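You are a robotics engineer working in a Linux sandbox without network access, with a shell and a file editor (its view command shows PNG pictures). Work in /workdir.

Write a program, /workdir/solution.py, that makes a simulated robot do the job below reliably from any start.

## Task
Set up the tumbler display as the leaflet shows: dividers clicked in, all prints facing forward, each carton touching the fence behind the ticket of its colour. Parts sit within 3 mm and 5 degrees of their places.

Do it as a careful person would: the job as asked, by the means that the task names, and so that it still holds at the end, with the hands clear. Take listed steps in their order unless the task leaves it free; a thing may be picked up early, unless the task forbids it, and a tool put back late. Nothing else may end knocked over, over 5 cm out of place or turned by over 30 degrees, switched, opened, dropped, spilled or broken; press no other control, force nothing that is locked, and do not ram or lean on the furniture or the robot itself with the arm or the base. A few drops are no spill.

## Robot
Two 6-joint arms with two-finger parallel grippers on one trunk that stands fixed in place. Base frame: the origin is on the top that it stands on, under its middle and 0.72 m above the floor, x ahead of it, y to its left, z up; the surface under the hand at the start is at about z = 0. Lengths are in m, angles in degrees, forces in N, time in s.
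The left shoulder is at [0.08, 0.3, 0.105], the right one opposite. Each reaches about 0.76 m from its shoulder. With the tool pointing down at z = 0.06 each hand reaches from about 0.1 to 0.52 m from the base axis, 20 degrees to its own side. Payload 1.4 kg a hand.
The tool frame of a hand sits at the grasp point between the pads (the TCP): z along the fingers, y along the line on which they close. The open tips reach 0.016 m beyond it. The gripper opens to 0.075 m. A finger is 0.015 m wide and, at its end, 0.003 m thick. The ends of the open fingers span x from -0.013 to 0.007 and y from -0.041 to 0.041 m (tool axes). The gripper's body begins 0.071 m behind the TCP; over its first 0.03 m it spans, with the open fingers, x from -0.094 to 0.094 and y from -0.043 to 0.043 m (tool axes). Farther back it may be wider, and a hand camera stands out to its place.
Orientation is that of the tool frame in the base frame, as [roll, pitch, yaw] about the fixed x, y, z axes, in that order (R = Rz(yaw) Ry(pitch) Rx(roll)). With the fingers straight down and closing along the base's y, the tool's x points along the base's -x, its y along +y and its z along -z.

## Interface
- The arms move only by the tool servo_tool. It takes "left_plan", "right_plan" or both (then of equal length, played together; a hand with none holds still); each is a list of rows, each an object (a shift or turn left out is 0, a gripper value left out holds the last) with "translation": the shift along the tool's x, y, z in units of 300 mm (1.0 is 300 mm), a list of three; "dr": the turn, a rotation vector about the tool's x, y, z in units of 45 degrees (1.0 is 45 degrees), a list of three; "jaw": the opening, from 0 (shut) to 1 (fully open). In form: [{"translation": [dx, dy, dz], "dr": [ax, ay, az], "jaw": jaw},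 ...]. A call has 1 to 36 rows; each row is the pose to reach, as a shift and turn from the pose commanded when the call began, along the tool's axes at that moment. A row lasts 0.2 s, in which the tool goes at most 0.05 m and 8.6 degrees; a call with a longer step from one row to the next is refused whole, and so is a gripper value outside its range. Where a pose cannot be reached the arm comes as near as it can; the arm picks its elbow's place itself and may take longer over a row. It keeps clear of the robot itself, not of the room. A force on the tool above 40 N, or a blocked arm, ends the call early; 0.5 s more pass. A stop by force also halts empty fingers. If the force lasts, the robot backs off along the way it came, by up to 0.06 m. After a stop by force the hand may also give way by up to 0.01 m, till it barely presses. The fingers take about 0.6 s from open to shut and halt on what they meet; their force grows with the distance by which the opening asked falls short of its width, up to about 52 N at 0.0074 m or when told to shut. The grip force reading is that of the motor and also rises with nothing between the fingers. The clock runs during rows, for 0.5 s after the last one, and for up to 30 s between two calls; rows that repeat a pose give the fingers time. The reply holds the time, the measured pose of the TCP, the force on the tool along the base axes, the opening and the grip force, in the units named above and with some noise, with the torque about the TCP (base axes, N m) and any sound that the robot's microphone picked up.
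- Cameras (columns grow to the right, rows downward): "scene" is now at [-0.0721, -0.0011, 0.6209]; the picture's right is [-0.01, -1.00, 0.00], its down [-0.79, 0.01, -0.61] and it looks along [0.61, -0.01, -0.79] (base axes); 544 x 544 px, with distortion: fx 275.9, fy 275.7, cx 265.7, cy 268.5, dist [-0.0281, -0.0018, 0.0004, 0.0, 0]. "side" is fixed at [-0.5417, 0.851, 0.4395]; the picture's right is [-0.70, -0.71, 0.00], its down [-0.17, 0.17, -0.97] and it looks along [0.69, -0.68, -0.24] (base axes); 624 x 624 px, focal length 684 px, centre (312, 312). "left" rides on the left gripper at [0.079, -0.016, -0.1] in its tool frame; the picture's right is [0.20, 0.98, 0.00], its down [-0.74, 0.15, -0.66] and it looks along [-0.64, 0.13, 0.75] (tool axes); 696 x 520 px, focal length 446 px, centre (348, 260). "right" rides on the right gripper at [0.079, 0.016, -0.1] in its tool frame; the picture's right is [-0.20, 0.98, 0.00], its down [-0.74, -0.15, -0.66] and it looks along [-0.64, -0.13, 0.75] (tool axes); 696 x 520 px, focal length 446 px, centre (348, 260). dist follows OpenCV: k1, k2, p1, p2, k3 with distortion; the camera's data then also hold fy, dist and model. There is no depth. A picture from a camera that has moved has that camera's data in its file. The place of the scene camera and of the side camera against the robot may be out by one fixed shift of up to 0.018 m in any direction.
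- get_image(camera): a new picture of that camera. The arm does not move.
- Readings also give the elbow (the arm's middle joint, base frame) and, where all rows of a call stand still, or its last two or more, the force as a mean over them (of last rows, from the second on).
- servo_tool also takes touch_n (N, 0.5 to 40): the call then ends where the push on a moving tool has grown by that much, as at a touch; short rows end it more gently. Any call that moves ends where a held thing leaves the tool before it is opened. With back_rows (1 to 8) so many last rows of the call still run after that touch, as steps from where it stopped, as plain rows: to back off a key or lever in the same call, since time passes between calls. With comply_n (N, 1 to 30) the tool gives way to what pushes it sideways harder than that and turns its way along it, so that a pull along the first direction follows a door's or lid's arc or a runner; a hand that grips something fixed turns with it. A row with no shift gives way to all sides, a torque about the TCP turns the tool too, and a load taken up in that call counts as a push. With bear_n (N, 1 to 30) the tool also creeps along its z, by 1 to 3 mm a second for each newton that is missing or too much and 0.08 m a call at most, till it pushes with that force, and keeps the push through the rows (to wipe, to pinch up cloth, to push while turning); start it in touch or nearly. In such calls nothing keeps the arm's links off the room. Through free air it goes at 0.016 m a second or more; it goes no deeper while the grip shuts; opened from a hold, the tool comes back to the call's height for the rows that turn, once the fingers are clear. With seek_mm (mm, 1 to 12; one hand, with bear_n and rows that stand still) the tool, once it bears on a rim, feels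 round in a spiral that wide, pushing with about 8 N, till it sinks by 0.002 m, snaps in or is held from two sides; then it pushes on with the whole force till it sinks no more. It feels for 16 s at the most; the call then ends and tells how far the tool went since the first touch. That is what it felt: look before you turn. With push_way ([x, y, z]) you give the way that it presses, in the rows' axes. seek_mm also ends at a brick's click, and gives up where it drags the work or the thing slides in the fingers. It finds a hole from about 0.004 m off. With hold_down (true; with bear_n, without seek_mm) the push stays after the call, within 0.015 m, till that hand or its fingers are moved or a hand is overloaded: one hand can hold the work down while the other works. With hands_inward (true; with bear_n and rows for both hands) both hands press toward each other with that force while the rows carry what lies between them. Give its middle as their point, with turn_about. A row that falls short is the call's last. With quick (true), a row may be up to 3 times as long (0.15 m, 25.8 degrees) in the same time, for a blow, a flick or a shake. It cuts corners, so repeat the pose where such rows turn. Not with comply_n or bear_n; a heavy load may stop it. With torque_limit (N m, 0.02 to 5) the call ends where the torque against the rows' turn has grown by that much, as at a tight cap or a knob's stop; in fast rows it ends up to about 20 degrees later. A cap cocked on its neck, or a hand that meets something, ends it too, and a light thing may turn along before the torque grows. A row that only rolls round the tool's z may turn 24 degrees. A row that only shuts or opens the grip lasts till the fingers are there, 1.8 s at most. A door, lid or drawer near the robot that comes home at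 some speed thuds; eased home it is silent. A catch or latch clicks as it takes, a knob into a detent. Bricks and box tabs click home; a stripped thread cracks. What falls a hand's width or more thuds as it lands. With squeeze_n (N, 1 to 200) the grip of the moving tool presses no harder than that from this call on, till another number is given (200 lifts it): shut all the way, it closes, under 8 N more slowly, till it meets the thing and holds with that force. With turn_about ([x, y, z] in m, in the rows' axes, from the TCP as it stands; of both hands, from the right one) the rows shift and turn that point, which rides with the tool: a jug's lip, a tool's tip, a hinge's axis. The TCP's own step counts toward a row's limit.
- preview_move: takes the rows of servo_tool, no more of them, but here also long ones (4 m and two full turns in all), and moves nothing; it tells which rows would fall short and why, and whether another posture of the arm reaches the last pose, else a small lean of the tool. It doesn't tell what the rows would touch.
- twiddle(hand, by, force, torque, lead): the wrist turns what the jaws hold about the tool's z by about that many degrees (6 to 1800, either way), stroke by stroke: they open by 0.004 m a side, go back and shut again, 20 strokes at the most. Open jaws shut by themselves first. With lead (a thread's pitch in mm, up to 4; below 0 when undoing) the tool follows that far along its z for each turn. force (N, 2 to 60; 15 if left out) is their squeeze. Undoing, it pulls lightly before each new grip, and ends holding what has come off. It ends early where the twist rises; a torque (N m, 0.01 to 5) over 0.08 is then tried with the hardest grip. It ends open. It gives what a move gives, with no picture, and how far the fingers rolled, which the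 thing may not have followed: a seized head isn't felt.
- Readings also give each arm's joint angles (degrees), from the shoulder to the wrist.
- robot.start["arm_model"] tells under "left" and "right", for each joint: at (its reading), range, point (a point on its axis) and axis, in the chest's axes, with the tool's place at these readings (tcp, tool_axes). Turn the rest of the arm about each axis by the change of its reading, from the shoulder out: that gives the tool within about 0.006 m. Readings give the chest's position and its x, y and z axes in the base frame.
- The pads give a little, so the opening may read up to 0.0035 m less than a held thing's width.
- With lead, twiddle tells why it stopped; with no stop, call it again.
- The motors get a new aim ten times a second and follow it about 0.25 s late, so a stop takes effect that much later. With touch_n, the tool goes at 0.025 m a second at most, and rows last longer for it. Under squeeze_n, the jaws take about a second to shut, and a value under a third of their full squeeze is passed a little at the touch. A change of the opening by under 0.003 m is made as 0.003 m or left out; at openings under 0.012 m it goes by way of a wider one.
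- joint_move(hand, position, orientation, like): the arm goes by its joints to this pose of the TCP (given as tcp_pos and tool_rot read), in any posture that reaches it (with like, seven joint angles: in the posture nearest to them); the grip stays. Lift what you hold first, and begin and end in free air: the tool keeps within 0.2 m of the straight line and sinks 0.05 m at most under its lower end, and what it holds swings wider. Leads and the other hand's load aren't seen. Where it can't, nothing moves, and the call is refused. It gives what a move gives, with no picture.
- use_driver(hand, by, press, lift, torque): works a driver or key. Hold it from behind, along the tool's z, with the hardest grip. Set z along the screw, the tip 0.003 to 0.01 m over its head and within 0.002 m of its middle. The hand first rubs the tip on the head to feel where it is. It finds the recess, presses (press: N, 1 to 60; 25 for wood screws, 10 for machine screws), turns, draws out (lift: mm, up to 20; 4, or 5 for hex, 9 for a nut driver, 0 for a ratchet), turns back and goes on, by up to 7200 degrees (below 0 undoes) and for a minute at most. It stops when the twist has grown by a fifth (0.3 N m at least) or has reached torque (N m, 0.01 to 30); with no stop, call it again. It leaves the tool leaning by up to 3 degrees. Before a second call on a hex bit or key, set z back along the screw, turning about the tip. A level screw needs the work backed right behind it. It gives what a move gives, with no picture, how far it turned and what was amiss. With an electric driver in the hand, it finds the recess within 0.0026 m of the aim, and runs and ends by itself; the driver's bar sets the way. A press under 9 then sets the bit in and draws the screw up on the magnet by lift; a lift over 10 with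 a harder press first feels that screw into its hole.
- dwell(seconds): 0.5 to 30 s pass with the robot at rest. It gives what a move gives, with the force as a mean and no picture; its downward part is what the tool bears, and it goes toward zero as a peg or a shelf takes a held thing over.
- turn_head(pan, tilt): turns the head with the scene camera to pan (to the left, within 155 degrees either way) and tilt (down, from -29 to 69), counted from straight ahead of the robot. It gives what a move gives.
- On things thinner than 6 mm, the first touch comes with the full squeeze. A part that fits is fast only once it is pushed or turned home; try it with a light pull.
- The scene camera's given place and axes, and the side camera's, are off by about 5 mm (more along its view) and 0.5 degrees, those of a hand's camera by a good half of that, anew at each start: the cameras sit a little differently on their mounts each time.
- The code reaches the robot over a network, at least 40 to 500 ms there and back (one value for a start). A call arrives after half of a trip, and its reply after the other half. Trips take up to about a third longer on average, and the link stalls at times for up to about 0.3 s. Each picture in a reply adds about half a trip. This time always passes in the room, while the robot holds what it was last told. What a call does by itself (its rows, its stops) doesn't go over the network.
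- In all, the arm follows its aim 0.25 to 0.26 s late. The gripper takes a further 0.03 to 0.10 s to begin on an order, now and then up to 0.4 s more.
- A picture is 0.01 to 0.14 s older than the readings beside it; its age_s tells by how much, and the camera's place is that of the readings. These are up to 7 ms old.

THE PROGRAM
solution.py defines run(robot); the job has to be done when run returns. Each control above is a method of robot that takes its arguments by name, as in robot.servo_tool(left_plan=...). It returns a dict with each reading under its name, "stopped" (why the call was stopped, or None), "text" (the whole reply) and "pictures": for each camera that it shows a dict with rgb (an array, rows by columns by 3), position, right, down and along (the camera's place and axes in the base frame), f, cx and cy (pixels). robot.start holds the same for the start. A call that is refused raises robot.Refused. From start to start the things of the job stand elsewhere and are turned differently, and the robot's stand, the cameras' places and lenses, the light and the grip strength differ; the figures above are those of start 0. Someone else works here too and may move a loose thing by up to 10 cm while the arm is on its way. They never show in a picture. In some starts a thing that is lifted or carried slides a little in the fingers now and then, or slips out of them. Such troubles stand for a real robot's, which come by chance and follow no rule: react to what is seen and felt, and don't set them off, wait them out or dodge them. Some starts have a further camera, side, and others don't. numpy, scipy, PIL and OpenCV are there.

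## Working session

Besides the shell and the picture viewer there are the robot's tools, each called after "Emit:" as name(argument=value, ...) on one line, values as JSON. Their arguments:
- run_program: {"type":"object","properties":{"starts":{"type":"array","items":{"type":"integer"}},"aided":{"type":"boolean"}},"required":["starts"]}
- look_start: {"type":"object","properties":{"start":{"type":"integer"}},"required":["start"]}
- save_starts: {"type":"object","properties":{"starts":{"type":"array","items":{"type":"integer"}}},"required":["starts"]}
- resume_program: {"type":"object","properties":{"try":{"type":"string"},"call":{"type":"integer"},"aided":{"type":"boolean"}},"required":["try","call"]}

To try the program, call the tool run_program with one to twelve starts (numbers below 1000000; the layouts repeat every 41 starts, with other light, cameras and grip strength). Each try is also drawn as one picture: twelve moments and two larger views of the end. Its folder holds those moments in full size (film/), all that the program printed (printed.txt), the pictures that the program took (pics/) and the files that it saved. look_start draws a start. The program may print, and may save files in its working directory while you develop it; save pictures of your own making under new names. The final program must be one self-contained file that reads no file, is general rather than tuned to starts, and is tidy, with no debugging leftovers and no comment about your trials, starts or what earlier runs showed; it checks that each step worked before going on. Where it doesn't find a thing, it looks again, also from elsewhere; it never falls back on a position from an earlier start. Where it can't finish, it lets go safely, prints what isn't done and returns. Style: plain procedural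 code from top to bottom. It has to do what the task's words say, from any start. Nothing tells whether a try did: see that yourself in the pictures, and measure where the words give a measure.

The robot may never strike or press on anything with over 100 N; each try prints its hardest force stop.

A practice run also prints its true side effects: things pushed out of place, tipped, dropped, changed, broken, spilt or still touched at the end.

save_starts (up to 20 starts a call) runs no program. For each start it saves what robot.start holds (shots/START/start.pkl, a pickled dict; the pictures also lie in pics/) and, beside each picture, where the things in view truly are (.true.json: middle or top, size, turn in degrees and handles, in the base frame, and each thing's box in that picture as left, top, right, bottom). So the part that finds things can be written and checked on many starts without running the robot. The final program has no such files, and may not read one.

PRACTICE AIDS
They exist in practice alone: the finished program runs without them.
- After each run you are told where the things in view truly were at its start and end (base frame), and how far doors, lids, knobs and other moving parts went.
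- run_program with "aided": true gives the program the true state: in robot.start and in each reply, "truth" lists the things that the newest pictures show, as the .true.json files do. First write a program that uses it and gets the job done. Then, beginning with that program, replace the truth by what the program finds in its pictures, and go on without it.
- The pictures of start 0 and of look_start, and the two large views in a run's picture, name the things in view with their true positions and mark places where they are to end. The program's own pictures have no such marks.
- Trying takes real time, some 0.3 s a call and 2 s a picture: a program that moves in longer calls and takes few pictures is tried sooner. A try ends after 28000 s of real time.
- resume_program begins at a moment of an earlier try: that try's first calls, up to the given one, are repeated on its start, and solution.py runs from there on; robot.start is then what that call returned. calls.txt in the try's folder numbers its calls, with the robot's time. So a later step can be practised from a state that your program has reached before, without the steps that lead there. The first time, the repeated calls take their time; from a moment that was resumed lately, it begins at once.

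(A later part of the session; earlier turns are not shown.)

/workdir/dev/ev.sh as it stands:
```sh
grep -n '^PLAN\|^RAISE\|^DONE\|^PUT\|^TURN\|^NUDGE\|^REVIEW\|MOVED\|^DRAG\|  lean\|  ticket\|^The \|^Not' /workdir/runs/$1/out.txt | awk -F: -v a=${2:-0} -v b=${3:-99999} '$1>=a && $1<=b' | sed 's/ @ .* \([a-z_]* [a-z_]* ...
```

```bash
cd /workdir; d=runs/029_start250; sed -n 30,42p $d/calls.txt | cut -c1-260; cat dev/dbg.py | head -120; tail -20 $d/printed.txt | cut -c1-300
```

```text
30 80.2 s servo_tool
31 80.3 s get_image
32 81.0 s get_image
33 83.2 s get_image
34 88.4 s servo_tool
35 88.5 s get_image
36 90.3 s servo_tool
37 90.4 s get_image
38 92.0 s servo_tool
39 94.6 s servo_tool
40 96.0 s servo_tool
41 96.1 s get_image
42 98.9 s servo_tool
import os,pickle,time
class DEV:
    n=0; last=None; im=None; log=[]; out='.'; quiet=False; truth=None
    def draw(im,view,model,T,boxes,col,scale=1):
        k,uv,n=in_sight(view,model,T,boxes)
        for u in uv: cv2.circle(im,tuple((((u+.5)*scale-.5)*16).astype(int)),12,col,-1,cv2.LINE_AA,4)
    def image(view,scale=1):
        im=np.clip(view['rgb'][...,::-1],0,255).astype('u1').copy()
        return cv2.resize(im,None,fx=scale,fy=scale,interpolation=cv2.INTER_CUBIC)
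    def located(view,name,m,T0,T1,boxes,share,seen,z,found):
        if view['rgb'] is not DEV.last: DEV.last=view['rgb']; DEV.n+=1; DEV.im=DEV.image(view); DEV.row=0
        if not found: DEV.draw(DEV.im,view,m,T0,boxes,(255,0,255))
        DEV.draw(DEV.im,view,m,T1,boxes,(0,255,0) if found else (0,0,255)); DEV.row+=1
        cv2.putText(DEV.im,f'{DEV.n} {name} {share:.2f} {seen} z{norm(z):.1f}',(4,len(DEV.im)-16*DEV.row+10),0,.5,(0,255,255),1,cv2.LINE_AA)
        cv2.imwrite(f'{DEV.out}/v{DEV.n:03d}.jpg',DEV.im)
        v=twist(inv(T0)@T1)
        if not DEV.quiet: print(f'    v{DEV.n} {view["camera"][:5]} {name} {"ok" if found else "MISS"} {share:.2f}/{seen} z={norm(z):.1f}',f(v))
def f(v):
    v=np.asarray(v)
    if v.shape==(4,4): v=twist(v)
    return '['+' '.join('%.1f'%x for x in v[:3]/MM)+(' | '+' '.join('%.1f'%x for x in v[3:]/DEG) if len(v)>3 else '')+']'
def g(v,k=1): return '['+' '.join('%.*f'%(k,x) for x in np.ravel(v))+']'
def _sent(hand,part,opening,options,reply):
    DEV.log.append(('move',hand,np.vstack([ARMS[hand]['aim'],part]),ARMS[hand]['q'],opening,options,{k:v for k,v in reply.items() if k!='truth'}))
    if reply.get('truth'): DEV.truth=reply['truth']
DEV.sent=_sent
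DEV.say=lambda *a:print(*a,flush=True)
def _true(x):
    return place(*x['centre'][:2],x['yaw']*DEG+(np.pi/2 if 'divider' in x['name'] else 0),x['centre'][2])
def _check(name):
    tr=WORLD['robot'].truth if hasattr(WORLD['robot'],'truth') else None
    if not tr: return
    D=[x for x in tr if 'deck' in x['name']]; k=THINGS[name]['kind']; c=pose_of(name)@shift(z=SIZE[k][2]/2e3)
    X=[x for x in tr if k in x['name']]
    if not D or not X: return
    x=min(X,key=lambda x:norm(x['centre']-c[:3,3])); D=place(*D[0]['centre'][:2],D[0]['yaw']*DEG)
    print('  TRUE',name,'in deck',f((inv(D)@_true(x))[:3,3]),'believed',f((inv(pose_of('deck'))@c)[:3,3]),'tilt',x['tilt'],'yaw',round(np.degrees(yaw_of(inv(D)@_true(x)))),x['foot_top_z'])
DEV.check=_check
def _end():
    tr=WORLD['robot'].get_image(camera='scene').get('truth') or []
    D=[place(*x['centre'][:2],x['yaw']*DEG) for x in tr if 'deck' in x['name']]
    for x in tr if D else []: print('END',x['name'],f((inv(D[0])@_true(x))[:3,3]),'tilt',x['tilt'],'yaw',round(np.degrees(yaw_of(inv(D[0])@_true(x)))))
DEV.end=_end
DEV.trail=[]; DEV.placed={}
def _felt(way,start,held):
    k=int(np.abs(way).argmax()); t=np.array(DEV.trail); DEV.trail=[]
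    print('  feel',g(way,0),'from',f(start),'to',f(t[-1,:3]*MM),'held' if held else 'free',len(t))
    print('    trail',' '.join('%.1f%s/%.1f'%(r[k],'' if k==2 else ',%.1f'%r[2],r[3]) for r in t))
DEV.felt=_felt
def _moved(tr):
    D=[place(*x['centre'][:2],x['yaw']*DEG) for x in tr if 'deck' in x['name']]
    for x in tr if D else []:
        p=(inv(D[0])@_true(x))[:3,3]/MM; z=[v for k,v in (('carton',81),('ticket',26),('fence',25),('divider',36)) if k in x['name']]
        if z and abs(p[0])<110 and abs(p[1])<86 and abs(p[2]-z[0])<2:
            key=(x['name'],round(p[0]/33)); v=np.r_[p[:2],x['tilt']]; old=DEV.placed.get(key)
            if old is None or (np.abs(v-old)>(2.4,2.2,2.5)).any():
                if old is not None: print('  MOVED',key,g(old),'->',g(v),'v',DEV.n)
                DEV.placed[key]=v
class Spy:
    def __init__(s,r): s.r=r; s.truth=r.start.get('truth'); s.start=r.start; s.Refused=r.Refused
    def __getattr__(s,k):
        def call(**kw):
            r=getattr(s.r,k)(**kw)
            DEV.pics+=k=='get_image'
            if k=='get_image' and r.get('truth'): s.truth=r['truth']; _moved(s.truth)
            return r
        return call
def setup_truth(robot):
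    begin(robot if isinstance(robot,Spy) else Spy(robot))
    add_truth(robot.start['truth'])
def add_truth(tr):
    O={}
    for x in tr: O.setdefault(x['name'],[]).append(place(*x['centre'][:2],x['yaw']*DEG))
    def add(n,k,on,T,s):
        if n not in THINGS: set_thing(n,on,T,s,kind=k,shape=SHAPES[k])
    F=(4,4,.1,.02,.02,1)
    if 'display deck' in O: add('deck','deck',None,O['display deck'][0],F)
    if 'header board' in O:
        H=O['header board'][0]; add('header rack','header rack',None,H,F); add('header','header','header rack',shift(z=.005),IN_SLOT); add('fence','fence','header rack',shift(0,-.046,.005),IN_SLOT)
        add('divider rack','divider rack',None,H@place(.03,-.174,np.pi/2),F)
        for i in range(4): add(f'divider {i+1}','divider','divider rack',shift(0,.04*i-.06,.006),IN_SLOT)
        add('ticket rack','ticket rack',None,H@shift(.58,-.214),F)
        for c,x in (('blue',-.062),('yellow',0),('pink',.062)): add(f'ticket {round(x/.062)+2}','ticket','ticket rack',shift(x,0,.005),IN_SLOT); THINGS[f'ticket {round(x/.062)+2}']['colour']=c
    for i,T in enumerate(O.get('little tumbler carton',[])): add(list(LANES)[i]+' carton','carton',None,T,F); THINGS[list(LANES)[i]+' carton'].update(colour=list(LANES)[i],votes=np.array([1.,0,0,0]))
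    if 'leaflet' in O and 'leaflet' not in THINGS: set_thing('leaflet',None,O['leaflet'][0]@shift(0,-.094)@LEAFLET_LEAN,(4,4,4,1,1,1),kind='leaflet',shape=SHAPES['leaflet'])
def run(robot):
    import traceback,sys
    old=sys.stdout; sys.stdout=open('out.txt','w',buffering=1)
    try: run2(Spy(robot)); DEV.end()
    except Exception: traceback.print_exc(file=sys.stdout); print('CRASH'); old.write(traceback.format_exc()[-200:])
    finally: pickle.dump(DEV.log,open('log.pkl','wb')); sys.stdout=old
DEV.pics=0; DEV.ring=[]; DEV.troubles=0
def snapshot():
    import copy
    return copy.deepcopy(({n:{k:v for k,v in t.items() if k!='shape'} for n,t in THINGS.items()},{h:dict(a,heard='') for h,a in ARMS.items()},WORLD['errors'],DEV.pics,DEV.n))
def restore(s):
    import copy
    T,A,WORLD['errors'],DEV.pics,DEV.n=copy.deepcopy(s); THINGS.clear(); THINGS.update(T); ARMS.update(A)
    for n,t in THINGS.items(): t['shape']=SHAPES.get(t['kind'] or n) if 'fingers' not in n else finger_shape(n.split()[0],.075)
_take_view=take_view
def take_view(eye):
    DEV.ring=DEV.ring[-11:]+[(eye,snapshot())]
    return _take_view(eye)
def _trouble(self,*a):
    Exception.__init__(self,*a)
    if 'OFFLINE' in globals(): return
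    import traceback
    DEV.troubles+=1; print('RAISE',DEV.troubles,*a,'@',' '.join(x.name for x in traceback.extract_stack()[-7:-1]),'call',len(DEV.log)+DEV.pics)
    if DEV.troubles<12: pickle.dump(DEV.ring+[('now',snapshot())],open(f'trouble{DEV.troubles}.pkl','wb'))
Trouble.__init__=_trouble

def doubt_between(name, on, T):
    A = outward(inv(T)) @ (errors_of(name) - errors_of(on))
    return A @ WORLD['errors'] @ A.T
[name]['at'])[None], 0, ARMS[hand]['away'][None])
                                                                           ~~~~~~~~~~~~~~~~~~^^^^^^
TypeError: 'NoneType' object is not subscriptable
```

View /workdir/runs/029_start250/film.png

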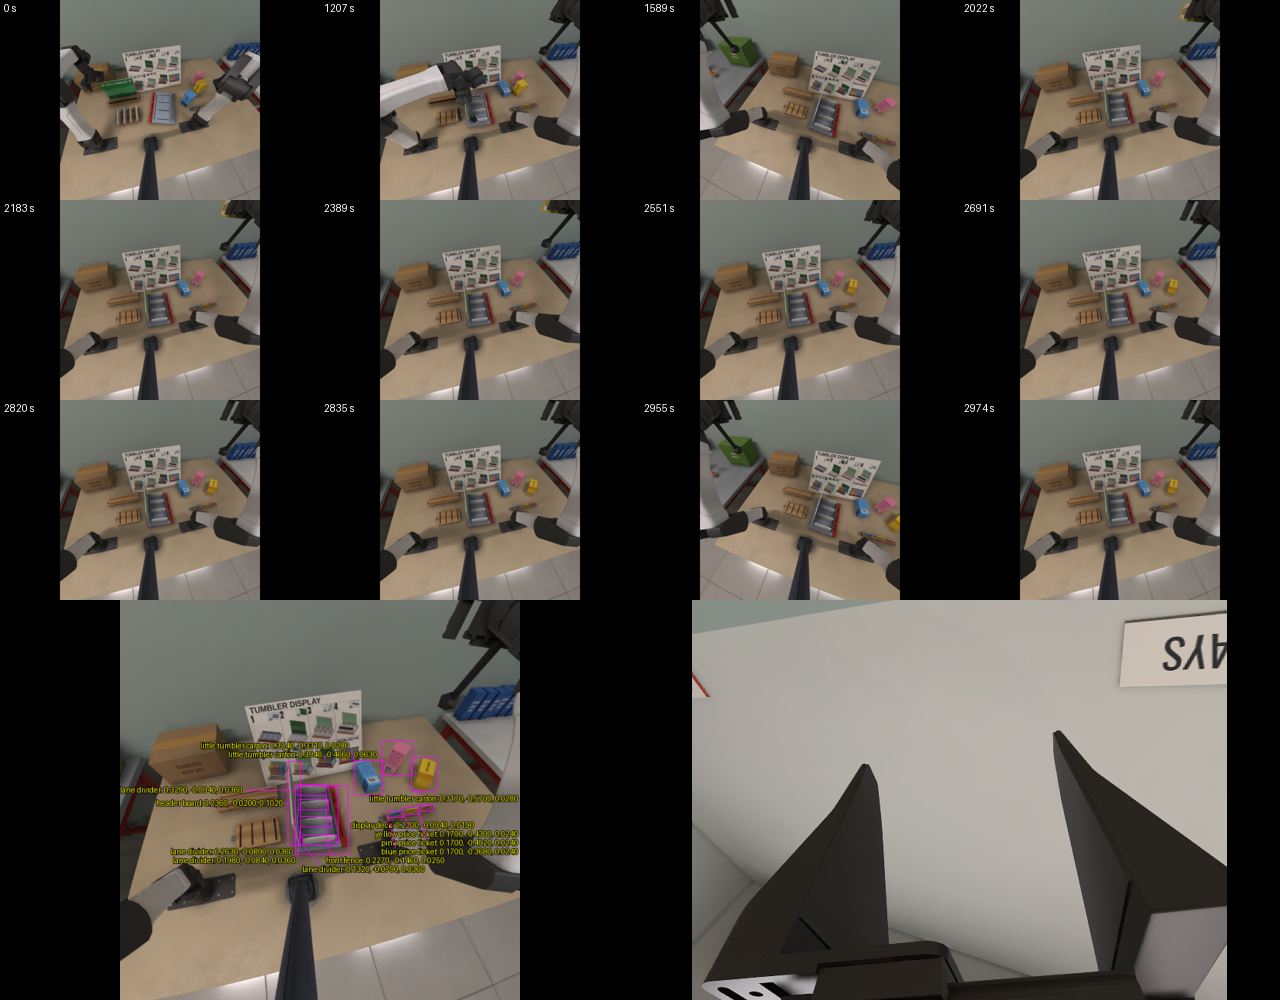

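```bash
cd /workdir/dev; cat > /tmp/sl.py <<'E'
import pickle,sys,numpy as np
for run in sys.argv[1:]:
    L=pickle.load(open(f'/workdir/runs/{run}/log.pkl','rb'))
    for i,m in enumerate(L):
        r=m[6]
        if r['stopped'] and 'left' in r['stopped'] and 'tool' in r['stopped'] or 'thud' in r['text']:
            print('=====',run,i,m[1],'rows',len(m[2])-1,m[5]); 
            for j in range(max(0,i-2),min(len(L),i+2)):
                rr=L[j][6]; h=m[1]
                print('  ',j,L[j][1],len(L[j][2])-1,'t',rr['time'],'pos',rr[h+'_tcp_pos'],rr[h+'_tool_rot'],'w',rr[h+'_gripper_width'],'F',rr[h+'_gripper_force'],rr['stopped'],[x for x in rr['text'].splitlines() if 'heard' in x])
E
python3 /tmp/sl.py 029_start250 029_start257 029_start255 029_start247 029_start256 029_start254| cut -c1-260
```

```text
===== 029_start250 19 right rows 20 {}
   17 right 3 t 94.6 pos [0.2359, -0.3147, 0.1119] [174.5, 24.6, 109.5] w 0.0554 F 8.3 None []
   18 right 4 t 96.0 pos [0.2352, -0.3161, 0.1407] [174.8, 24.5, 109.6] w 0.0554 F 8.0 None []
   19 right 20 t 98.9 pos [0.367, -0.3526, 0.2351] [149.9, 30.9, 99.3] w 0.0346 F 0.0 stopped in row 6 (right hand): the held thing left the tool; the commanded pose is now the measured one []
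   20 right 3 t 100.3 pos [0.367, -0.3526, 0.235] [150.0, 30.9, 99.4] w 0.0496 F 0.0 None []
===== 029_start250 660 right rows 15 {}
   658 left 24 t 2532.2 pos [0.2882, -0.3983, 0.5659] [11.5, 79.6, -13.2] w 0.0552 F 11.6 None []
   659 left 24 t 2538.9 pos [0.2881, -0.3985, 0.5659] [11.5, 79.6, -13.3] w 0.0552 F 11.1 None []
   660 right 15 t 2544.1 pos [0.2654, -0.4799, 0.1648] [-173.8, 15.1, 171.2] w 0.0256 F 0.0 stopped in row 15 (right hand): the held thing left the tool; the commanded pose is now the measured one ['heard: thud']
   661 right 3 t 2545.4 pos [0.2648, -0.4806, 0.1648] [-173.8, 15.0, 171.2] w 0.0404 F 0.0 None []
===== 029_start257 510 right rows 30 {}
   508 right 14 t 1267.7 pos [0.2902, -0.392, 0.5067] [158.2, 88.8, 132.9] w 0.0554 F 7.5 None []
   509 right 1 t 1268.7 pos [0.2858, -0.4008, 0.511] [87.2, 87.0, 63.3] w 0.0554 F 7.5 None []
   510 right 30 t 1277.2 pos [0.2032, 0.2519, 0.1422] [7.5, 80.8, 96.7] w 0.0368 F 0.1 stopped in row 28 (right hand): the held thing left the tool; the commanded pose is now the measured one ['heard: thud']
   511 right 3 t 1278.8 pos [0.2037, 0.2517, 0.1424] [7.6, 80.8, 96.7] w 0.0519 F 0.2 None []
===== 029_start247 577 right rows 3 {}
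   575 right 13 t 1302.9 pos [0.4088, -0.0614, 0.0464] [-155.9, 28.3, -178.6] w 0.0111 F 0.1 None []
   576 right 3 t 1304.4 pos [0.4099, -0.0592, 0.0467] [-156.7, 28.5, -179.1] w 0.0072 F 14.5 None []
   577 right 3 t 1306.2 pos [0.4101, -0.0585, 0.0471] [-156.7, 28.5, -179.0] w 0.0072 F 4.4 stopped in row 3 (right hand): the held thing left the tool; the commanded pose is now the measured one []
   578 right 3 t 1307.5 pos [0.4089, -0.0578, 0.0472] [-156.4, 28.3, -179.3] w 0.007 F 4.0 None []
===== 029_start247 714 right rows 3 {'squeeze_n': 200}
   712 right 3 t 1603.4 pos [0.2354, -0.112, 0.0458] [-161.3, -10.6, -92.6] w 0.0083 F 0.1 None []
   713 right 13 t 1606.7 pos [0.2413, -0.1098, 0.0507] [-156.2, -10.0, -93.8] w 0.0113 F 0.1 None []
   714 right 3 t 1608.0 pos [0.2399, -0.1101, 0.0508] [-156.8, -10.1, -93.7] w 0.0072 F 3.1 stopped in row 3 (right hand): the held thing left the tool; the commanded pose is now the measured one []
   715 right 1 t 1608.9 pos [0.2401, -0.1102, 0.0505] [-156.8, -10.1, -93.7] w 0.0072 F 2.8 None []
===== 029_start256 662 right rows 1 {}
   660 right 1 t 1372.1 pos [0.2041, 0.0048, 0.05] [-157.5, 4.5, -100.9] w 0.0073 F 3.4 None []
   661 right 1 t 1372.9 pos [0.2036, 0.005, 0.0504] [-157.5, 4.5, -100.9] w 0.0073 F 3.1 None []
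   662 right 1 t 1374.4 pos [0.2017, 0.0056, 0.0501] [-157.4, 4.6, -100.6] w 0.007 F 2.2 stopped in row 1 (right hand): the held thing left the tool; the commanded pose is now the measured one []
   663 right 3 t 1376.3 pos [0.2016, 0.0054, 0.0501] [-157.6, 4.5, -100.7] w 0.018 F 0.1 None []
```

```bash
cd /workdir; bash dev/ev.sh 029_start250 | grep -v '    v[0-9]' | head -70; sed -n 770,812p runs/029_start257/out.txt | cut -c1-170
```

```text
64:  ticket ticket 1 blue [0.0 0.0 0.9] [0.43 0.00 0.00 0.00]
65:  ticket ticket 2 yellow [1.9 0.0 0.0] [1.01 0.00 0.00 0.00]
66:  ticket ticket 3 pink [0.0 1.8 0.0] [0.91 0.00 0.00 0.00]
74:TURN blue carton right [292.7 -573.7 0.0 | 0.0 0.0 -73.4]
81:RAISE 1 the blue carton slipped out of the fingers @ send check_grips 38
270:TURN blue carton right [279.0 -578.6 0.0 | 0.0 0.0 166.8]
273:RAISE 2 the blue carton is not where it was @ close_on lose 97
381:TURN blue carton right [307.6 -568.7 0.0 | 0.0 0.0 119.0]
384:RAISE 3 the blue carton is not where it was @ close_on lose 132
514:TURN blue carton right [246.6 -582.8 0.0 | 0.0 0.0 139.0]
517:RAISE 4 the blue carton is not where it was @ close_on lose 173
588:TURN blue carton right [250.5 -590.4 0.0 | 0.0 0.0 46.1]
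592:RAISE 5 the blue carton is not where it was @ close_on lose 201
748:RAISE 6 the blue carton is nowhere to be seen @ check_table survey 245
778:DRAG right deck [0.0 72.0 38.0 | -180.0 0.0 0.0] 1 of 1 [219.7 -128.1 -0.2 | 0.0 -0.0 161.7] [239.7 -108.1 0.0 | 0.0 0.0 171.7]
795:PLAN header 0 0.67 right [0.0 0.0 160.0 | -166.3 0.0 68.9]
889:DONE header [-0.2 0.2 -0.5 | -0.1 -0.5 -0.1]
896:PLAN divider 2 -99 0.90 left [0.0 0.0 35.0 | 0.0 150.0 0.0]
944:DONE divider 2 [1.1 0.3 4.5 | 0.6 -0.9 0.1]
951:PLAN divider 3 -33 0.90 left [0.0 0.0 35.0 | 0.0 150.0 0.0]
997:DONE divider 3 [-0.2 0.4 0.5 | 0.5 -0.1 -0.0]
1004:PLAN divider 4 33 0.90 left [0.0 0.0 35.0 | 0.0 150.0 0.0]
1052:DONE divider 4 [-0.2 -0.5 0.1 | -0.1 0.2 0.2]
1061:DRAG right header [-37.5 0.0 160.0 | -178.5 0.0 23.5] 15 of 18 [242.3 -114.3 -0.1 | 0.0 -0.0 173.6] [222.3 -94.3 0.0 | 0.0 0.0 -6.4]
1097:DRAG left header [-37.5 0.0 160.0 | 0.0 157.5 0.0] 5 of 5 [221.8 -151.1 -0.1 | 0.0 0.0 -57.2] [222.3 -94.3 0.0 | 0.0 0.0 -6.4]
1135:PLAN divider 1 99 0.90 right [0.0 0.0 35.0 | 0.0 150.0 0.0]
1183:DONE divider 1 [0.1 -0.2 0.0 | -0.6 0.3 -0.0]
1194:PLAN fence 0 0.57 left [-16.5 0.0 33.2 | -0.0 -172.5 -0.0]
1239:DONE fence [-0.5 -0.0 -0.5 | 1.2 0.0 -0.0]
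1256:TURN yellow carton right [242.5 -292.3 0.0 | -0.0 -0.0 -114.1]
1263:RAISE 7 there is no clear way for the arm @ travel find_way 729
1410:RAISE 8 the blue carton is nowhere to be seen @ check_table survey 773
1555:RAISE 9 the blue carton is nowhere to be seen @ check_table survey 815
1700:RAISE 10 the blue carton is nowhere to be seen @ check_table survey 857
1845:RAISE 11 the blue carton is nowhere to be seen @ check_table survey 899
1991:RAISE 12 the blue carton is nowhere to be seen @ check_table survey 942
2136:RAISE 13 the blue carton is nowhere to be seen @ check_table survey 984
2349:RAISE 14 the blue carton is nowhere to be seen @ check_table survey 1046
2351:RAISE 15 the blue carton is nowhere to be seen @ set_up persist 1046
2352:Not done: the carton at -66 mm, the carton at 0 mm, the carton at 66 mm, the ticket at -66 mm, the ticket at 0 mm, the ticket at 66 mm 
2353:PUT BACK yellow carton
2355:RAISE 16 the yellow carton slipped out of the fingers @ send check_grips 1048
2525:RAISE 17 the yellow carton is nowhere to be seen @ check_table survey 1093
2683:RAISE 18 the yellow carton is nowhere to be seen @ check_table survey 1134
2842:RAISE 19 the yellow carton is nowhere to be seen @ check_table survey 1175
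2867:PUT BACK yellow carton
    v219 right pink carton ok 0.98/50 z=1.4 [-0.6 0.4 0.9 | 0.3 1.4 0.2]
    travel right 1 gap [-1 98 123 75 -12] [-12.7] [16 5 85 61 9 15]
    watch left ('pink carton', 'deck') 200 [7.13 7.13 7.83]
    travel left 0 gap [50 120 122 123 98] [49.5] [-32 -14 129 -2 43 -90]
  MOVED ('little tumbler carton', 2) [63.8 -22.8 0.0] -> [64.7 -17.8 0.0] v 219
    v220 left  deck ok 0.60/296 z=1.8 [6.0 -7.4 11.6 | -0.5 -0.1 0.3]
    v221 right deck MISS 0.00/0 z=0.0 [0.0 -0.0 0.0 | 0.0 -0.0 0.0]
    v222 left  pink carton MISS 0.37/54 z=0.5 [1.5 -1.2 -1.7 | -0.1 -0.1 -0.0]
    v223 right pink carton~ MISS 0.46/43 z=2.5 [-28.7 0.8 13.2 | 0.2 9.2 -0.5]
    v224 left  pink carton MISS 0.44/85 z=0.7 [2.1 0.8 -2.3 | 0.0 0.2 -0.0]
    v225 scene pink carton~ ok 0.82/79 z=2.3 [-17.2 -6.0 11.2 | -0.6 11.3 -0.2]
    v226 right pink carton~ ok 0.94/45 z=2.9 [-38.6 0.3 10.3 | -0.0 22.2 -0.1]
  offset [-27.2 6.4 115.6 | -1.0 40.7 0.1] sd [4.5 2.0 3.8 | 0.7 0.9 0.7] [array([-1.1, -0.4, -1.5])]
  TRUE pink carton in deck [15.4 -12.5 178.0] believed [13.6 -15.2 181.0] tilt 40 yaw 0 [0.112, 0.244]
  MOVED ('little tumbler carton', -2) [-67.2 -23.4 0.0] -> [-68.3 -20.4 3.0] v 226
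    v227 left  deck ok 0.62/296 z=0.5 [0.1 -0.1 -0.2 | -0.1 -0.0 0.0]
    v228 right deck MISS 0.00/0 z=0.0 [0.0 0.0 0.0 | -0.0 0.0 0.0]
    v228 right pink carton~ ok 0.89/25 z=3.3 [-40.6 1.3 1.4 | 0.8 21.4 -0.1]
    v229 left  pink carton ok 0.90/36 z=2.7 [-8.0 -0.8 2.2 | -1.7 7.0 0.7]
  offset [-24.9 18.4 99.6 | 1.1 31.5 1.8] sd [1.8 2.8 1.2 | 0.7 1.1 0.4] [array([ 0.6,  0.5, 10.5])]
  TRUE pink carton in deck [14.1 -3.5 183.0] believed [7.8 -4.6 170.9] tilt 34 yaw 3 [0.114, 0.252]
  stopped: stopped in row 15 (right hand): the force on the tool passed its limit at 40 N (the readings are from after the stop); the commanded pose is now the measured o
RAISE 3 the hand met something @ set_up persist do_step set_in shelve settle call 699
Trouble: the hand met something
    travel left 0 gap [84 123 122 120 52] [51.9] [25 -30 72 48 0 0]
    travel right 0 gap [-1 68 118 118 52] [-1.3] [-25 -30 72 48 0 0]
    travel right 0 gap [48 49 50 51 52] [47.9] [-25 -30 72 48 0 0]
  MOVED ('little tumbler carton', -2) [-68.3 -20.4 3.0] -> [-67.2 -23.4 0.0] v 229
    v230 scene deck ok 0.57/431 z=0.1 [0.0 -0.0 -0.0 | 0.0 -0.0 -0.0]
    v230 scene leaflet stand ok 0.93/440 z=0.3 [-0.0 0.0 -0.0 | 0.0 -0.0 -0.0]
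    v231 scene deck ok 0.58/431 z=0.1 [0.0 0.0 -0.0 | 0.0 -0.0 -0.0]
    v231 scene leaflet stand ok 0.93/440 z=0.2 [-0.0 0.0 -0.0 | 0.0 -0.0 -0.0]
PUT BACK pink carton
    travel right 0 gap [45 125 69 58 -12] [-12.4] [73 35 118 -72 -16 3]
RAISE 4 the pink carton slipped out of the fingers @ put_back set_down travel drive send check_grips call 707
Trouble: the pink carton slipped out of the fingers
    travel right 0 gap [9 23 49 124 52] [8.9] [-25 -30 72 48 0 0]
    v232 scene deck ok 0.57/431 z=0.0 [0.0 -0.0 -0.0 | 0.0 -0.0 0.0]
    v232 scene leaflet stand ok 0.93/440 z=0.2 [-0.0 0.0 -0.0 | 0.0 -0.0 -0.0]
    v232 scene pink carton MISS 0.19/231 z=1.0 [-1.8 -1.1 -0.1 | -0.0 0.0 0.4]
  find pink carton [0.22 0.21 0.18] False
  find pink carton [0.19 0.19 0.19] False
  find pink carton [0.52 0.50 0.49] [267.3 311.3 0.0 | 0.0 0.0 48.0]
```

```bash
cd /workdir; sed -n 715,771p runs/029_start257/out.txt | cut -c1-190; sed -n 1250,1266p runs/029_start250/out.txt | cut -c1-190
```

```text
    watch left ('blue carton', 'deck') 80 [6.72 7.09 7.36]
    watch right ('blue carton', 'deck') 80 [4.05 4.43 4.49]
    travel left 0 gap [122 126 127 121 52] [51.9] [25 -30 72 48 0 0]
    watch right ('blue carton', 'deck') 200 [3.51 3.86 4.17]
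    travel right 1 gap [12 126 114 124 79] [12.4] [25 0 86 79 24 -101]
    v211 right deck ok 0.74/370 z=1.3 [-2.6 1.4 -0.1 | 0.7 0.4 -0.3]
    v211 right blue carton ok 0.91/168 z=1.4 [-2.2 -0.9 -0.9 | -0.0 0.3 -0.4]
    v211 right yellow carton ok 0.96/47 z=0.4 [-0.1 0.0 -0.1 | 0.0 -0.1 0.0]
    v211 right pink carton ok 0.95/105 z=1.5 [0.1 -0.0 0.4 | -0.0 0.2 0.1]
  seat blue carton [-2.3 -1.0 -0.4 | -0.1 0.1 -0.4]
  TRUE blue carton in deck [63.8 -22.8 81.0] believed [63.9 -23.4 80.1] tilt 0 yaw 0 [0.018, 0.143]
DONE blue carton [-2.3 -1.0 -0.4 | -0.1 0.1 -0.4]
    v212 scene deck ok 0.58/412 z=0.1 [0.0 -0.0 -0.0 | 0.0 -0.0 -0.0]
    v212 scene leaflet stand ok 0.93/264 z=0.4 [-0.0 0.1 -0.1 | 0.0 -0.0 -0.0]
    watch left ('yellow carton', 'deck') 80 [3.43 3.88 3.98]
    watch right ('yellow carton', 'deck') 80 [3.11 3.31 3.35]
    watch right ('yellow carton', 'deck') 200 [3.00 3.00 3.02]
    travel right 1 gap [73 127 123 51 43] [42.2] [-27 -15 115 77 -51 22]
    v213 right deck ok 0.79/378 z=1.0 [1.0 -2.2 0.9 | 0.0 0.0 -0.3]
    v213 right yellow carton ok 0.94/160 z=0.4 [-0.4 -0.0 -0.2 | -0.1 -0.1 0.2]
    v213 right blue carton ok 0.75/91 z=1.3 [0.2 0.6 -0.1 | -0.0 -0.1 0.1]
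    v213 right pink carton ok 0.79/141 z=1.5 [-0.0 0.1 0.3 | -0.1 -0.1 0.1]
  seat yellow carton [-0.4 -0.2 -0.2 | 0.2 -0.0 0.2]
  TRUE yellow carton in deck [-67.2 -23.4 81.0] believed [-66.5 -22.8 80.3] tilt 0 yaw 0 [0.018, 0.143]
    watch left ('blue carton', 'deck') 80 [7.48 8.05 8.95]
    watch right ('blue carton', 'deck') 80 [3.94 4.60 4.76]
    watch right ('blue carton', 'deck') 200 [4.15 4.19 4.38]
    travel right 0 gap [38 48 60 58 47] [36.6] [-12 32 55 79 -30 88]
    v214 right deck ok 0.87/274 z=1.2 [-1.5 1.4 -2.2 | 0.1 0.1 0.4]
    v214 right blue carton ok 0.95/129 z=1.8 [-2.8 -0.6 -1.0 | -0.1 -0.0 -0.2]
    v214 right yellow carton MISS 0.00/0 z=0.0 [0.0 0.0 0.0 | 0.0 0.0 -0.0]
    v214 right pink carton ok 0.88/35 z=1.4 [-0.1 0.0 0.0 | -0.1 -0.3 0.0]
  seat blue carton [-2.7 -0.8 -0.7 | -0.0 0.1 -0.2]
  TRUE blue carton in deck [63.8 -22.8 81.0] believed [63.4 -23.2 79.8] tilt 0 yaw 0 [0.018, 0.143]
    watch left ('pink carton', 'deck') 80 [4.25 6.96 7.68]
    watch right ('pink carton', 'deck') 80 [4.01 4.54 4.84]
    watch right ('pink carton', 'deck') 200 [3.70 3.78 3.81]
    travel right 0 gap [49 48 48 47 41] [40.8] [-4 16 84 79 -38 96]
    v215 right deck ok 0.81/189 z=1.6 [2.9 2.1 -5.3 | 0.1 -0.0 -0.1]
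    v215 right pink carton ok 0.77/152 z=2.0 [-4.2 -1.6 0.7 | 0.5 -0.4 0.1]
    v215 right yellow carton MISS 0.68/37 z=2.8 [0.0 -0.4 0.5 | 0.5 0.2 0.0]
    v215 right blue carton MISS 0.63/43 z=1.9 [-0.3 -0.1 0.7 | -0.2 -0.5 -0.0]
  seat pink carton [-4.0 -1.5 0.2 | 0.5 -0.3 0.1]
  TRUE pink carton in deck [-2.2 -23.1 81.0] believed [-4.3 -24.5 80.7] tilt 0 yaw 0 [0.018, 0.143]
REVIEW carton ['pink carton']
    v216 scene deck ok 0.58/413 z=0.1 [0.0 -0.0 -0.0 | -0.0 -0.0 -0.0]
    v216 scene leaflet stand ok 0.95/358 z=0.3 [-0.0 0.1 -0.0 | 0.0 -0.0 -0.0]
  deck ease [1.00 0.87 0.87 0.87] 1.0
PLAN pink carton 0 0.8565051020408163 right [0.0 0.0 103.3 | 0.0 142.5 0.0]
    travel right 1 gap [40 110 125 121 14] [14.1] [20 -17 114 48 13 17]
    v217 right deck MISS 0.68/41 z=1.0 [1.4 -2.7 1.7 | -0.1 -0.1 -0.4]
    v217 right pink carton ok 0.95/74 z=2.3 [0.7 -2.7 5.8 | -0.7 1.1 0.2]
    v218 right deck MISS 0.62/36 z=1.5 [-0.9 -1.7 -1.3 | -0.2 0.4 -0.4]
    v218 right pink carton ok 0.94/69 z=1.7 [0.7 -1.2 0.2 | -0.1 0.1 -0.3]
  gripped 0.0554 [1.3 2.5 4.4 | -0.1 0.0 -1.0]
    v219 right pink carton ok 0.98/50 z=1.4 [-0.6 0.4 0.9 | 0.3 1.4 0.2]
    travel right 1 gap [-1 98 123 75 -12] [-12.7] [16 5 85 61 9 15]
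    watch right ('yellow carton',) 177 [1.24 1.25 1.25]
    travel right 1 gap [52 116 99 62 47] [47.4] [-2 -24 120 70 21 31]
    v237 right yellow carton ok 0.93/181 z=2.4 [-11.2 -3.8 -0.2 | -0.2 1.0 -0.3]
    watch right ('yellow carton',) 180 [1.41 1.52 1.53]
    travel right 1 gap [47 89 54 73 64] [40.1] [-42 0 96 79 6 -104]
    v238 right yellow carton ok 0.95/182 z=1.4 [-1.0 0.9 -1.5 | -0.5 0.2 0.2]
TURN yellow carton right [242.5 -292.3 0.0 | -0.0 -0.0 -114.1]
    travel right 1 gap [63 74 82 82 26] [25.7] [-35 -1 95 80 5 45]
    v239 right yellow carton ok 0.93/108 z=0.8 [-2.4 -0.0 -0.3 | -0.0 0.4 -0.2]
    v240 right yellow carton ok 0.94/112 z=0.8 [-0.0 0.1 0.7 | 0.1 0.0 0.1]
  gripped 0.0552 [-0.3 1.1 1.9 | -0.0 -0.1 -0.1]
    v241 right yellow carton ok 0.90/110 z=0.9 [0.0 0.0 0.0 | -0.1 -0.8 0.1]
  no way right [-7 38 73 110 92 86 87 84 93 52 56 59 32] [-36 0 102 73 5 44] [8 -19 116 78 -7 -58]
RAISE 7 there is no clear way for the arm @ do_step fetch move_carton set_down travel find_way call 729
Trouble: there is no clear way for the arm
    travel right 6 gap [-5 41 60 102 52] [-7.6] [-25 -30 72 48 0 0]
    v242 scene deck MISS 0.41/516 z=2.4 [1.7 1.8 0.0 | 0.0 0.0 -0.0]
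```

```bash
cd /workdir; grep -c . runs/*/out.txt | wc -l; grep -n 'slipped' runs/*/out.txt | grep RAISE | cut -c1-190; python3 - <<'E'
import pickle,glob
for p in sorted(glob.glob('/workdir/runs/*/log.pkl')):
    try: L=pickle.load(open(p,'rb'))
    except Exception as e: continue
    ev=[]
    for i,m in enumerate(L):
        try: r=m[6]
        except Exception: continue
        if isinstance(r,dict) and 'thud' in r.get('text',''): ev.append(i)
    if ev: print(p,ev)
E
```

```text
42
runs/029_start250/out.txt:81:RAISE 1 the blue carton slipped out of the fingers @ move_carton set_down travel drive send check_grips call 38
runs/029_start250/out.txt:2355:RAISE 16 the yellow carton slipped out of the fingers @ put_back set_down travel drive send check_grips call 1048
runs/029_start257/out.txt:804:RAISE 4 the pink carton slipped out of the fingers @ put_back set_down travel drive send check_grips call 707
/workdir/runs/029_start250/log.pkl [660]
/workdir/runs/029_start257/log.pkl [510]
```

```bash
cd /workdir; bash dev/ev.sh 029_start255 | grep -v '    v[0-9]' | cut -c1-150 | head -90
```

```text
40:  ticket ticket 1 blue [0.0 0.0 1.9] [0.35 0.00 0.00 0.00]
41:  ticket ticket 2 yellow [2.0 0.0 0.0] [0.43 0.00 0.00 0.00]
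42:  ticket ticket 3 pink [0.0 1.8 0.0] [0.49 0.00 0.00 0.00]
51:DRAG left deck [0.0 72.0 38.0 | 0.0 172.5 0.0] 9 of 9 [290.8 23.4 0.0 | -0.0 0.0 -3.6] [250.8 3.4 0.0 | -0.0 -0.0 -93.6]
86:DRAG right deck [0.0 72.0 38.0 | -180.0 0.0 0.0] 5 of 5 [221.0 24.3 0.0 | -0.0 -0.0 -46.8] [250.8 3.4 0.0 | -0.0 -0.0 -93.6]
123:PLAN header 0 0.48 right [80.0 -0.0 130.0 | -142.8 0.0 109.6]
198:DONE header [0.1 -0.0 -0.9 | -1.7 -0.0 -0.0]
205:PLAN divider 4 -99 0.90 left [0.0 0.0 35.0 | -173.9 0.0 46.6]
251:DONE divider 4 [0.1 0.5 0.7 | 1.0 0.1 -0.1]
258:PLAN divider 3 -33 0.89 left [12.0 -0.0 35.7 | -176.5 0.0 35.1]
303:DONE divider 3 [0.3 0.3 0.7 | 0.6 -0.0 0.0]
311:DRAG left header [-37.5 0.0 160.0 | 0.0 150.0 0.0] 7 of 7 [256.1 7.4 0.0 | 0.0 -0.0 -100.2] [236.1 67.4 0.0 | 0.0 0.0 -30.2]
360:PLAN divider 2 33 0.70 left [-24.0 0.0 36.4 | 178.5 -0.0 23.5]
406:DONE divider 2 [0.1 -0.7 0.4 | -0.6 0.4 -0.1]
413:PLAN divider 1 99 0.61 left [0.0 0.0 35.7 | 176.5 -0.0 35.1]
460:DONE divider 1 [0.3 -0.1 1.0 | 0.7 -0.1 0.0]
467:PLAN fence 0 0.88 left [49.5 0.0 34.0 | 0.0 180.0 0.0]
515:DONE fence [-0.4 -0.2 -0.8 | -1.0 -0.1 0.0]
522:TURN yellow carton right [201.9 -86.7 0.0 | 0.0 0.0 3.6]
535:PLAN yellow carton -66 0.90 right [0.0 0.0 104.0 | -110.4 110.4 29.6]
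585:  MOVED ('front fence', 0) [-0.5 -52.4 0.0] -> [-0.0 -53.2 5.0] v 194
590:DONE yellow carton [-0.4 -0.4 0.1 | -0.0 0.6 -0.4]
600:TURN pink carton right [168.7 -131.8 0.0 | -0.0 -0.0 -106.2]
612:PLAN pink carton 0 0.90 left [0.0 0.0 104.0 | 0.0 150.0 0.0]
672:DONE pink carton [-1.8 -1.4 0.5 | 0.1 0.3 0.4]
677:TURN blue carton right [181.6 -59.7 0.0 | -0.0 -0.0 -147.9]
689:PLAN blue carton 66 0.72 left [0.0 0.0 104.0 | 0.0 150.0 0.0]
743:DONE blue carton [-1.6 -0.4 0.3 | 0.1 0.1 0.2]
777:REVIEW carton ['blue carton']
781:PLAN blue carton 66 0.80 left [0.0 0.0 104.0 | 0.0 150.0 0.0]
838:DONE blue carton [-1.4 -0.5 -0.4 | -0.2 -0.2 0.1]
871:REVIEW carton []
889:  lean fence [3.9]
891:NUDGE fence right [0.0 -17.7 41.4 | -147.0 0.0 0.0] 1.0
903:  lean fence [1.9]
930:  lean fence [4.5]
932:NUDGE fence right [-0.0 -17.7 41.4 | 0.0 172.6 51.1] 1.0
947:  lean fence [nan]
966:  lean fence [3.5]
968:NUDGE fence right [0.0 -17.7 41.4 | -147.0 0.0 0.0] 1.0
983:  lean fence [2.1]
1027:  lean fence [2.5]
1029:REVIEW fence []
1033:PLAN ticket 2 -66 0.91 right [0.0 0.0 35.4 | -178.5 0.0 23.5]
1072:  lean ticket 2 [0.6]
1092:  lean ticket 2 [-2.4]
1094:DONE ticket 2 [0.3 0.1 0.0 | -2.4 -0.0 0.0]
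1098:PLAN ticket 3 0 0.93 right [0.0 0.0 37.0 | -180.0 0.0 0.0]
1136:  lean ticket 3 [-0.9]
1143:  MOVED ('pink price ticket', 0) [0.1 -74.7 1.0] -> [0.6 -75.6 5.0] v 325
1158:  lean ticket 3 [4.2]
1160:NUDGE ticket 3 right [0.0 -5.1 46.5 | 0.0 176.7 34.3] 0.88
1173:  lean ticket 3 [2.0]
1193:  lean ticket 3 [3.3]
1195:NUDGE ticket 3 right [0.0 -5.1 46.5 | 0.0 176.7 34.3] 0.87
1207:  MOVED ('pink price ticket', 0) [0.6 -75.6 5.0] -> [0.6 -75.6 2.0] v 334
1210:  lean ticket 3 [0.8]
1216:  MOVED ('pink price ticket', 0) [0.6 -75.6 2.0] -> [0.6 -75.6 5.0] v 335
1231:  lean ticket 3 [4.4]
1233:NUDGE ticket 3 left [0.0 -4.8 45.8 | 2.2 169.5 32.9] 0.87
1236:  MOVED ('little tumbler carton', 2) [64.1 -22.6 0.0] -> [63.9 -13.6 0.0] v 337
1251:  lean ticket 3 [3.3]
1258:  MOVED ('pink price ticket', 0) [0.6 -75.6 5.0] -> [-0.8 -75.2 2.0] v 340
1261:  lean ticket 3 [-0.3]
1267:  MOVED ('pink price ticket', 0) [-0.8 -75.2 2.0] -> [-0.4 -73.8 5.0] v 341
1276:The ticket 3 may lean in its slot.
1277:RAISE 1 the ticket 3 does not sit right @ set_in insert_ticket 1010
1286:DRAG left header [37.5 0.0 160.0 | 0.0 165.0 0.0] 5 of 5 [251.2 90.1 0.1 | 0.0 0.0 -26.2] [331.2 10.1 0.0 | 0.0 0.0 -26.2]
1299:  MOVED ('yellow price ticket', -2) [-65.7 -74.6 2.0] -> [-65.5 -76.3 5.0] v 350
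1306:  MOVED ('little tumbler carton', 0) [-1.2 -23.3 0.0] -> [-0.8 -20.8 0.0] v 354
1309:DRAG left header [37.5 0.0 160.0 | 0.0 165.0 0.0] 5 of 5 [261.8 87.6 0.0 | 0.0 0.0 -31.0] [331.2 10.1 0.0 | 0.0 0.0 -26.2]
1319:  MOVED ('little tumbler carton', 0) [-0.8 -20.8 0.0] -> [-1.4 -23.6 2.0] v 360
1323:  MOVED ('yellow price ticket', -2) [-65.5 -76.3 5.0] -> [-66.3 -76.0 10.0] v 362
1324:  MOVED ('pink price ticket', 0) [-0.4 -73.8 5.0] -> [-0.8 -76.3 7.0] v 362
1331:  MOVED ('front fence', 0) [-0.0 -53.2 5.0] -> [-0.6 -53.6 8.0] v 366
1335:  MOVED ('yellow price ticket', -2) [-66.3 -76.0 10.0] -> [-66.4 -76.4 7.0] v 368
1339:  MOVED ('front fence', 0) [-0.6 -53.6 8.0] -> [-0.3 -52.8 5.0] v 370
1340:  MOVED ('little tumbler carton', 0) [-1.4 -23.6 2.0] -> [-2.2 -20.4 0.0] v 370
1343:DRAG left header [37.5 0.0 160.0 | 0.0 165.0 0.0] 4 of 4 [277.3 55.2 0.0 | 0.0 0.0 -34.9] [331.2 10.1 0.0 | 0.0 0.0 -26.2]
1353:  MOVED ('little tumbler carton', -2) [-67.4 -22.3 0.0] -> [-70.0 -20.2 0.0] v 376
1362:DRAG left header [37.5 0.0 160.0 | 0.0 165.0 0.0] 2 of 2 [297.5 25.1 0.0 | 0.0 0.0 -27.9] [331.2 10.1 0.0 | 0.0 0.0 -26.2]
1392:DRAG left header [-37.5 0.0 160.0 | 0.0 157.5 0.0] 3 of 3 [331.3 9.9 0.0 | 0.0 0.0 -28.0] [391.3 9.9 0.0 | 0.0 0.0 -58.0]
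1410:DRAG left header [-37.5 0.0 160.0 | 0.0 157.5 0.0] 2 of 2 [368.2 30.2 0.0 | 0.0 0.0 -52.7] [391.3 9.9 0.0 | 0.0 0.0 -58.0]
1440:DRAG left header [-80.0 0.0 100.0 | 0.0 105.0 0.0] 7 of 7 [389.5 15.1 0.0 | 0.0 0.0 -57.7] [409.5 -124.9 0.0 | 0.0 0.0 -57.7]
1462:  MOVED ('little tumbler carton', 2) [63.9 -13.6 0.0] -> [63.6 -10.3 0.0] v 436
1471:DRAG left header [-80.0 0.0 100.0 | 0.0 105.0 0.0] 5 of 5 [408.0 -54.7 -0.0 | 0.0 0.0 -52.7] [409.5 -124.9 0.0 | 0.0 0.0 -57.7]
1493:  MOVED ('little tumbler carton', 0) [-2.2 -20.4 0.0] -> [-3.4 -18.1 0.0] v 454
1505:DRAG left header [-80.0 0.0 100.0 | 0.0 105.0 0.0] 4 of 4 [409.8 -60.3 -0.0 | 0.0 0.0 -55.7] [389.8 19.7 0.0 | 0.0 0.0 -25.7]
1526:DRAG left header [-80.0 0.0 100.0 | 0.0 105.0 0.0] 4 of 4 [403.1 -54.8 -0.0 | 0.0 0.0 -51.3] [389.8 19.7 0.0 | 0.0 0.0 -25.7]
1530:RAISE 2 the header is not where it was @ close_on lose 1262
```

```bash
cd /workdir; sed -n 1231,1280p runs/029_start255/out.txt | grep -v 'settle\|watch' | cut -c1-170; grep -h '  seat' runs/02[89]*/out.txt | awk '{k=$2; if($3=="carton")k="carton"; print k, $0}' | sed 's/[][|]//g' | awk '{n=NF; k=$1; c[k]++; for(i=0;i<6;i++){v=$(n-5+i); s[k,i]+=v; q[k,i]+=v*v; a=v<0?-v:v; if(a>m[k,i])m[k,i]=a}} END{for(k in c){printf "%s n=%d ",k,c[k]; for(i=0;i<6;i++) printf " %.1f±%.1f(%.1f)",s[k,i]/c[k],sqrt(q[k,i]/c[k]-(s[k,i]/c[k])^2),m[k,i]; print ""}}'
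```

```text
  lean ticket 3 [4.4]
  TRUE ticket 3 in deck [0.6 -75.6 26.0] believed [0.6 -76.5 26.0] tilt 5 yaw 0 [0.007, 0.045]
NUDGE ticket 3 left [0.0 -4.8 45.8 | 2.2 169.5 32.9] 0.8785671055316925
    travel right 0 gap [44 127 127 124 52] [44.4] [-25 -30 72 48 0 0]
    travel left 1 gap [51 98 65 55 11] [11.2] [-67 27 83 79 -21 -41]
  MOVED ('little tumbler carton', 2) [64.1 -22.6 0.0] -> [63.9 -13.6 0.0] v 337
    v338 left  deck ok 0.68/110 z=4.1 [9.2 -23.7 6.2 | 1.6 -2.7 -1.8]
    v338 left  ticket 3 MISS 0.54/71 z=0.9 [-4.7 0.1 -0.3 | 0.3 0.1 0.1]
    v339 left  deck MISS 0.62/70 z=2.5 [-2.5 3.4 1.0 | 0.8 -0.3 0.1]
    v339 left  ticket 3 MISS 0.54/55 z=1.2 [-6.7 0.6 -0.7 | 0.3 0.3 0.0]
    v340 left  deck MISS 0.57/69 z=2.6 [-3.3 4.5 0.8 | 0.9 -0.2 0.2]
    v340 left  ticket 3 ok 0.89/51 z=4.0 [-21.9 3.8 0.4 | 3.8 0.6 0.1]
  lean ticket 3 [3.3]
  TRUE ticket 3 in deck [0.6 -75.6 26.0] believed [-0.3 -76.0 26.0] tilt 5 yaw 0 [0.007, 0.045]
  MOVED ('pink price ticket', 0) [0.6 -75.6 5.0] -> [-0.8 -75.2 2.0] v 340
    v341 left  deck ok 0.65/71 z=1.8 [-0.4 0.4 1.2 | 0.9 -0.1 0.2]
    v341 left  ticket 3 ok 0.93/40 z=1.2 [-2.1 0.1 -0.2 | -0.3 0.3 0.0]
  lean ticket 3 [-0.3]
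  TRUE ticket 3 in deck [-0.8 -75.2 26.0] believed [-0.3 -74.8 26.0] tilt 2 yaw 0 [0.007, 0.045]
    travel left 0 gap [5 20 32 51 65] [4.6] [-62 20 70 79 -11 -78]
  MOVED ('pink price ticket', 0) [-0.8 -75.2 2.0] -> [-0.4 -73.8 5.0] v 341
    v342 left  deck ok 0.81/179 z=1.9 [7.4 -1.2 -0.5 | -0.1 -1.2 0.2]
    v342 left  ticket 3 ok 0.89/71 z=3.0 [-2.5 -0.3 5.0 | -1.1 -0.9 -0.3]
    v342 left  yellow carton MISS 0.34/88 z=0.6 [0.0 -0.3 0.4 | -0.1 0.2 0.1]
    v342 left  pink carton ok 0.65/155 z=3.5 [-0.9 -0.2 0.4 | -0.1 -0.3 -0.2]
    v342 left  blue carton MISS 0.30/80 z=0.5 [0.0 -0.1 0.2 | 0.0 0.0 -0.0]
    v342 left  ticket 2 MISS 0.65/43 z=1.7 [-0.3 -0.2 0.6 | -0.2 0.1 -0.0]
  seat ticket 3 [-1.3 -0.1 4.3 | -1.1 -0.4 -0.1]
  TRUE ticket 3 in deck [-0.4 -73.8 26.0] believed [-1.4 -74.7 30.3] tilt 5 yaw 0 [0.007, 0.045]
The ticket 3 may lean in its slot.
RAISE 1 the ticket 3 does not sit right @ run set_up persist do_step set_in insert_ticket call 1010
Trouble: the ticket 3 does not sit right
    travel left 0 gap [52 61 100 114 52] [37.0] [25 -30 72 48 0 0]
    v343 scene deck ok 0.64/427 z=0.1 [-0.0 0.0 0.0 | 0.0 0.0 -0.0]
divider n=43  0.1±0.4(1.1) 0.1±0.4(0.8) 0.6±1.0(4.5) 0.0±0.9(3.2) -0.0±0.3(1.1) 0.0±0.1(0.3)
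fence n=37  -0.3±0.5(1.3) -0.0±0.2(0.5) -0.6±1.2(4.3) 1.3±1.7(3.9) -0.0±0.2(0.5) 0.0±0.1(0.2)
carton n=92  -0.6±1.4(4.0) 0.6±1.8(10.2) -0.0±0.3(0.8) -0.1±0.2(0.6) 0.1±0.2(0.9) -0.2±0.9(5.1)
header n=14  -0.2±0.5(1.2) 0.1±0.2(0.4) -0.6±0.4(1.1) -0.4±1.4(2.6) 0.0±0.2(0.5) 0.0±0.1(0.1)
ticket n=61  0.1±0.7(1.7) -0.1±0.2(0.9) 1.4±1.0(4.4) 2.1±2.7(6.4) 0.0±0.2(0.6) -0.0±0.1(0.2)
```

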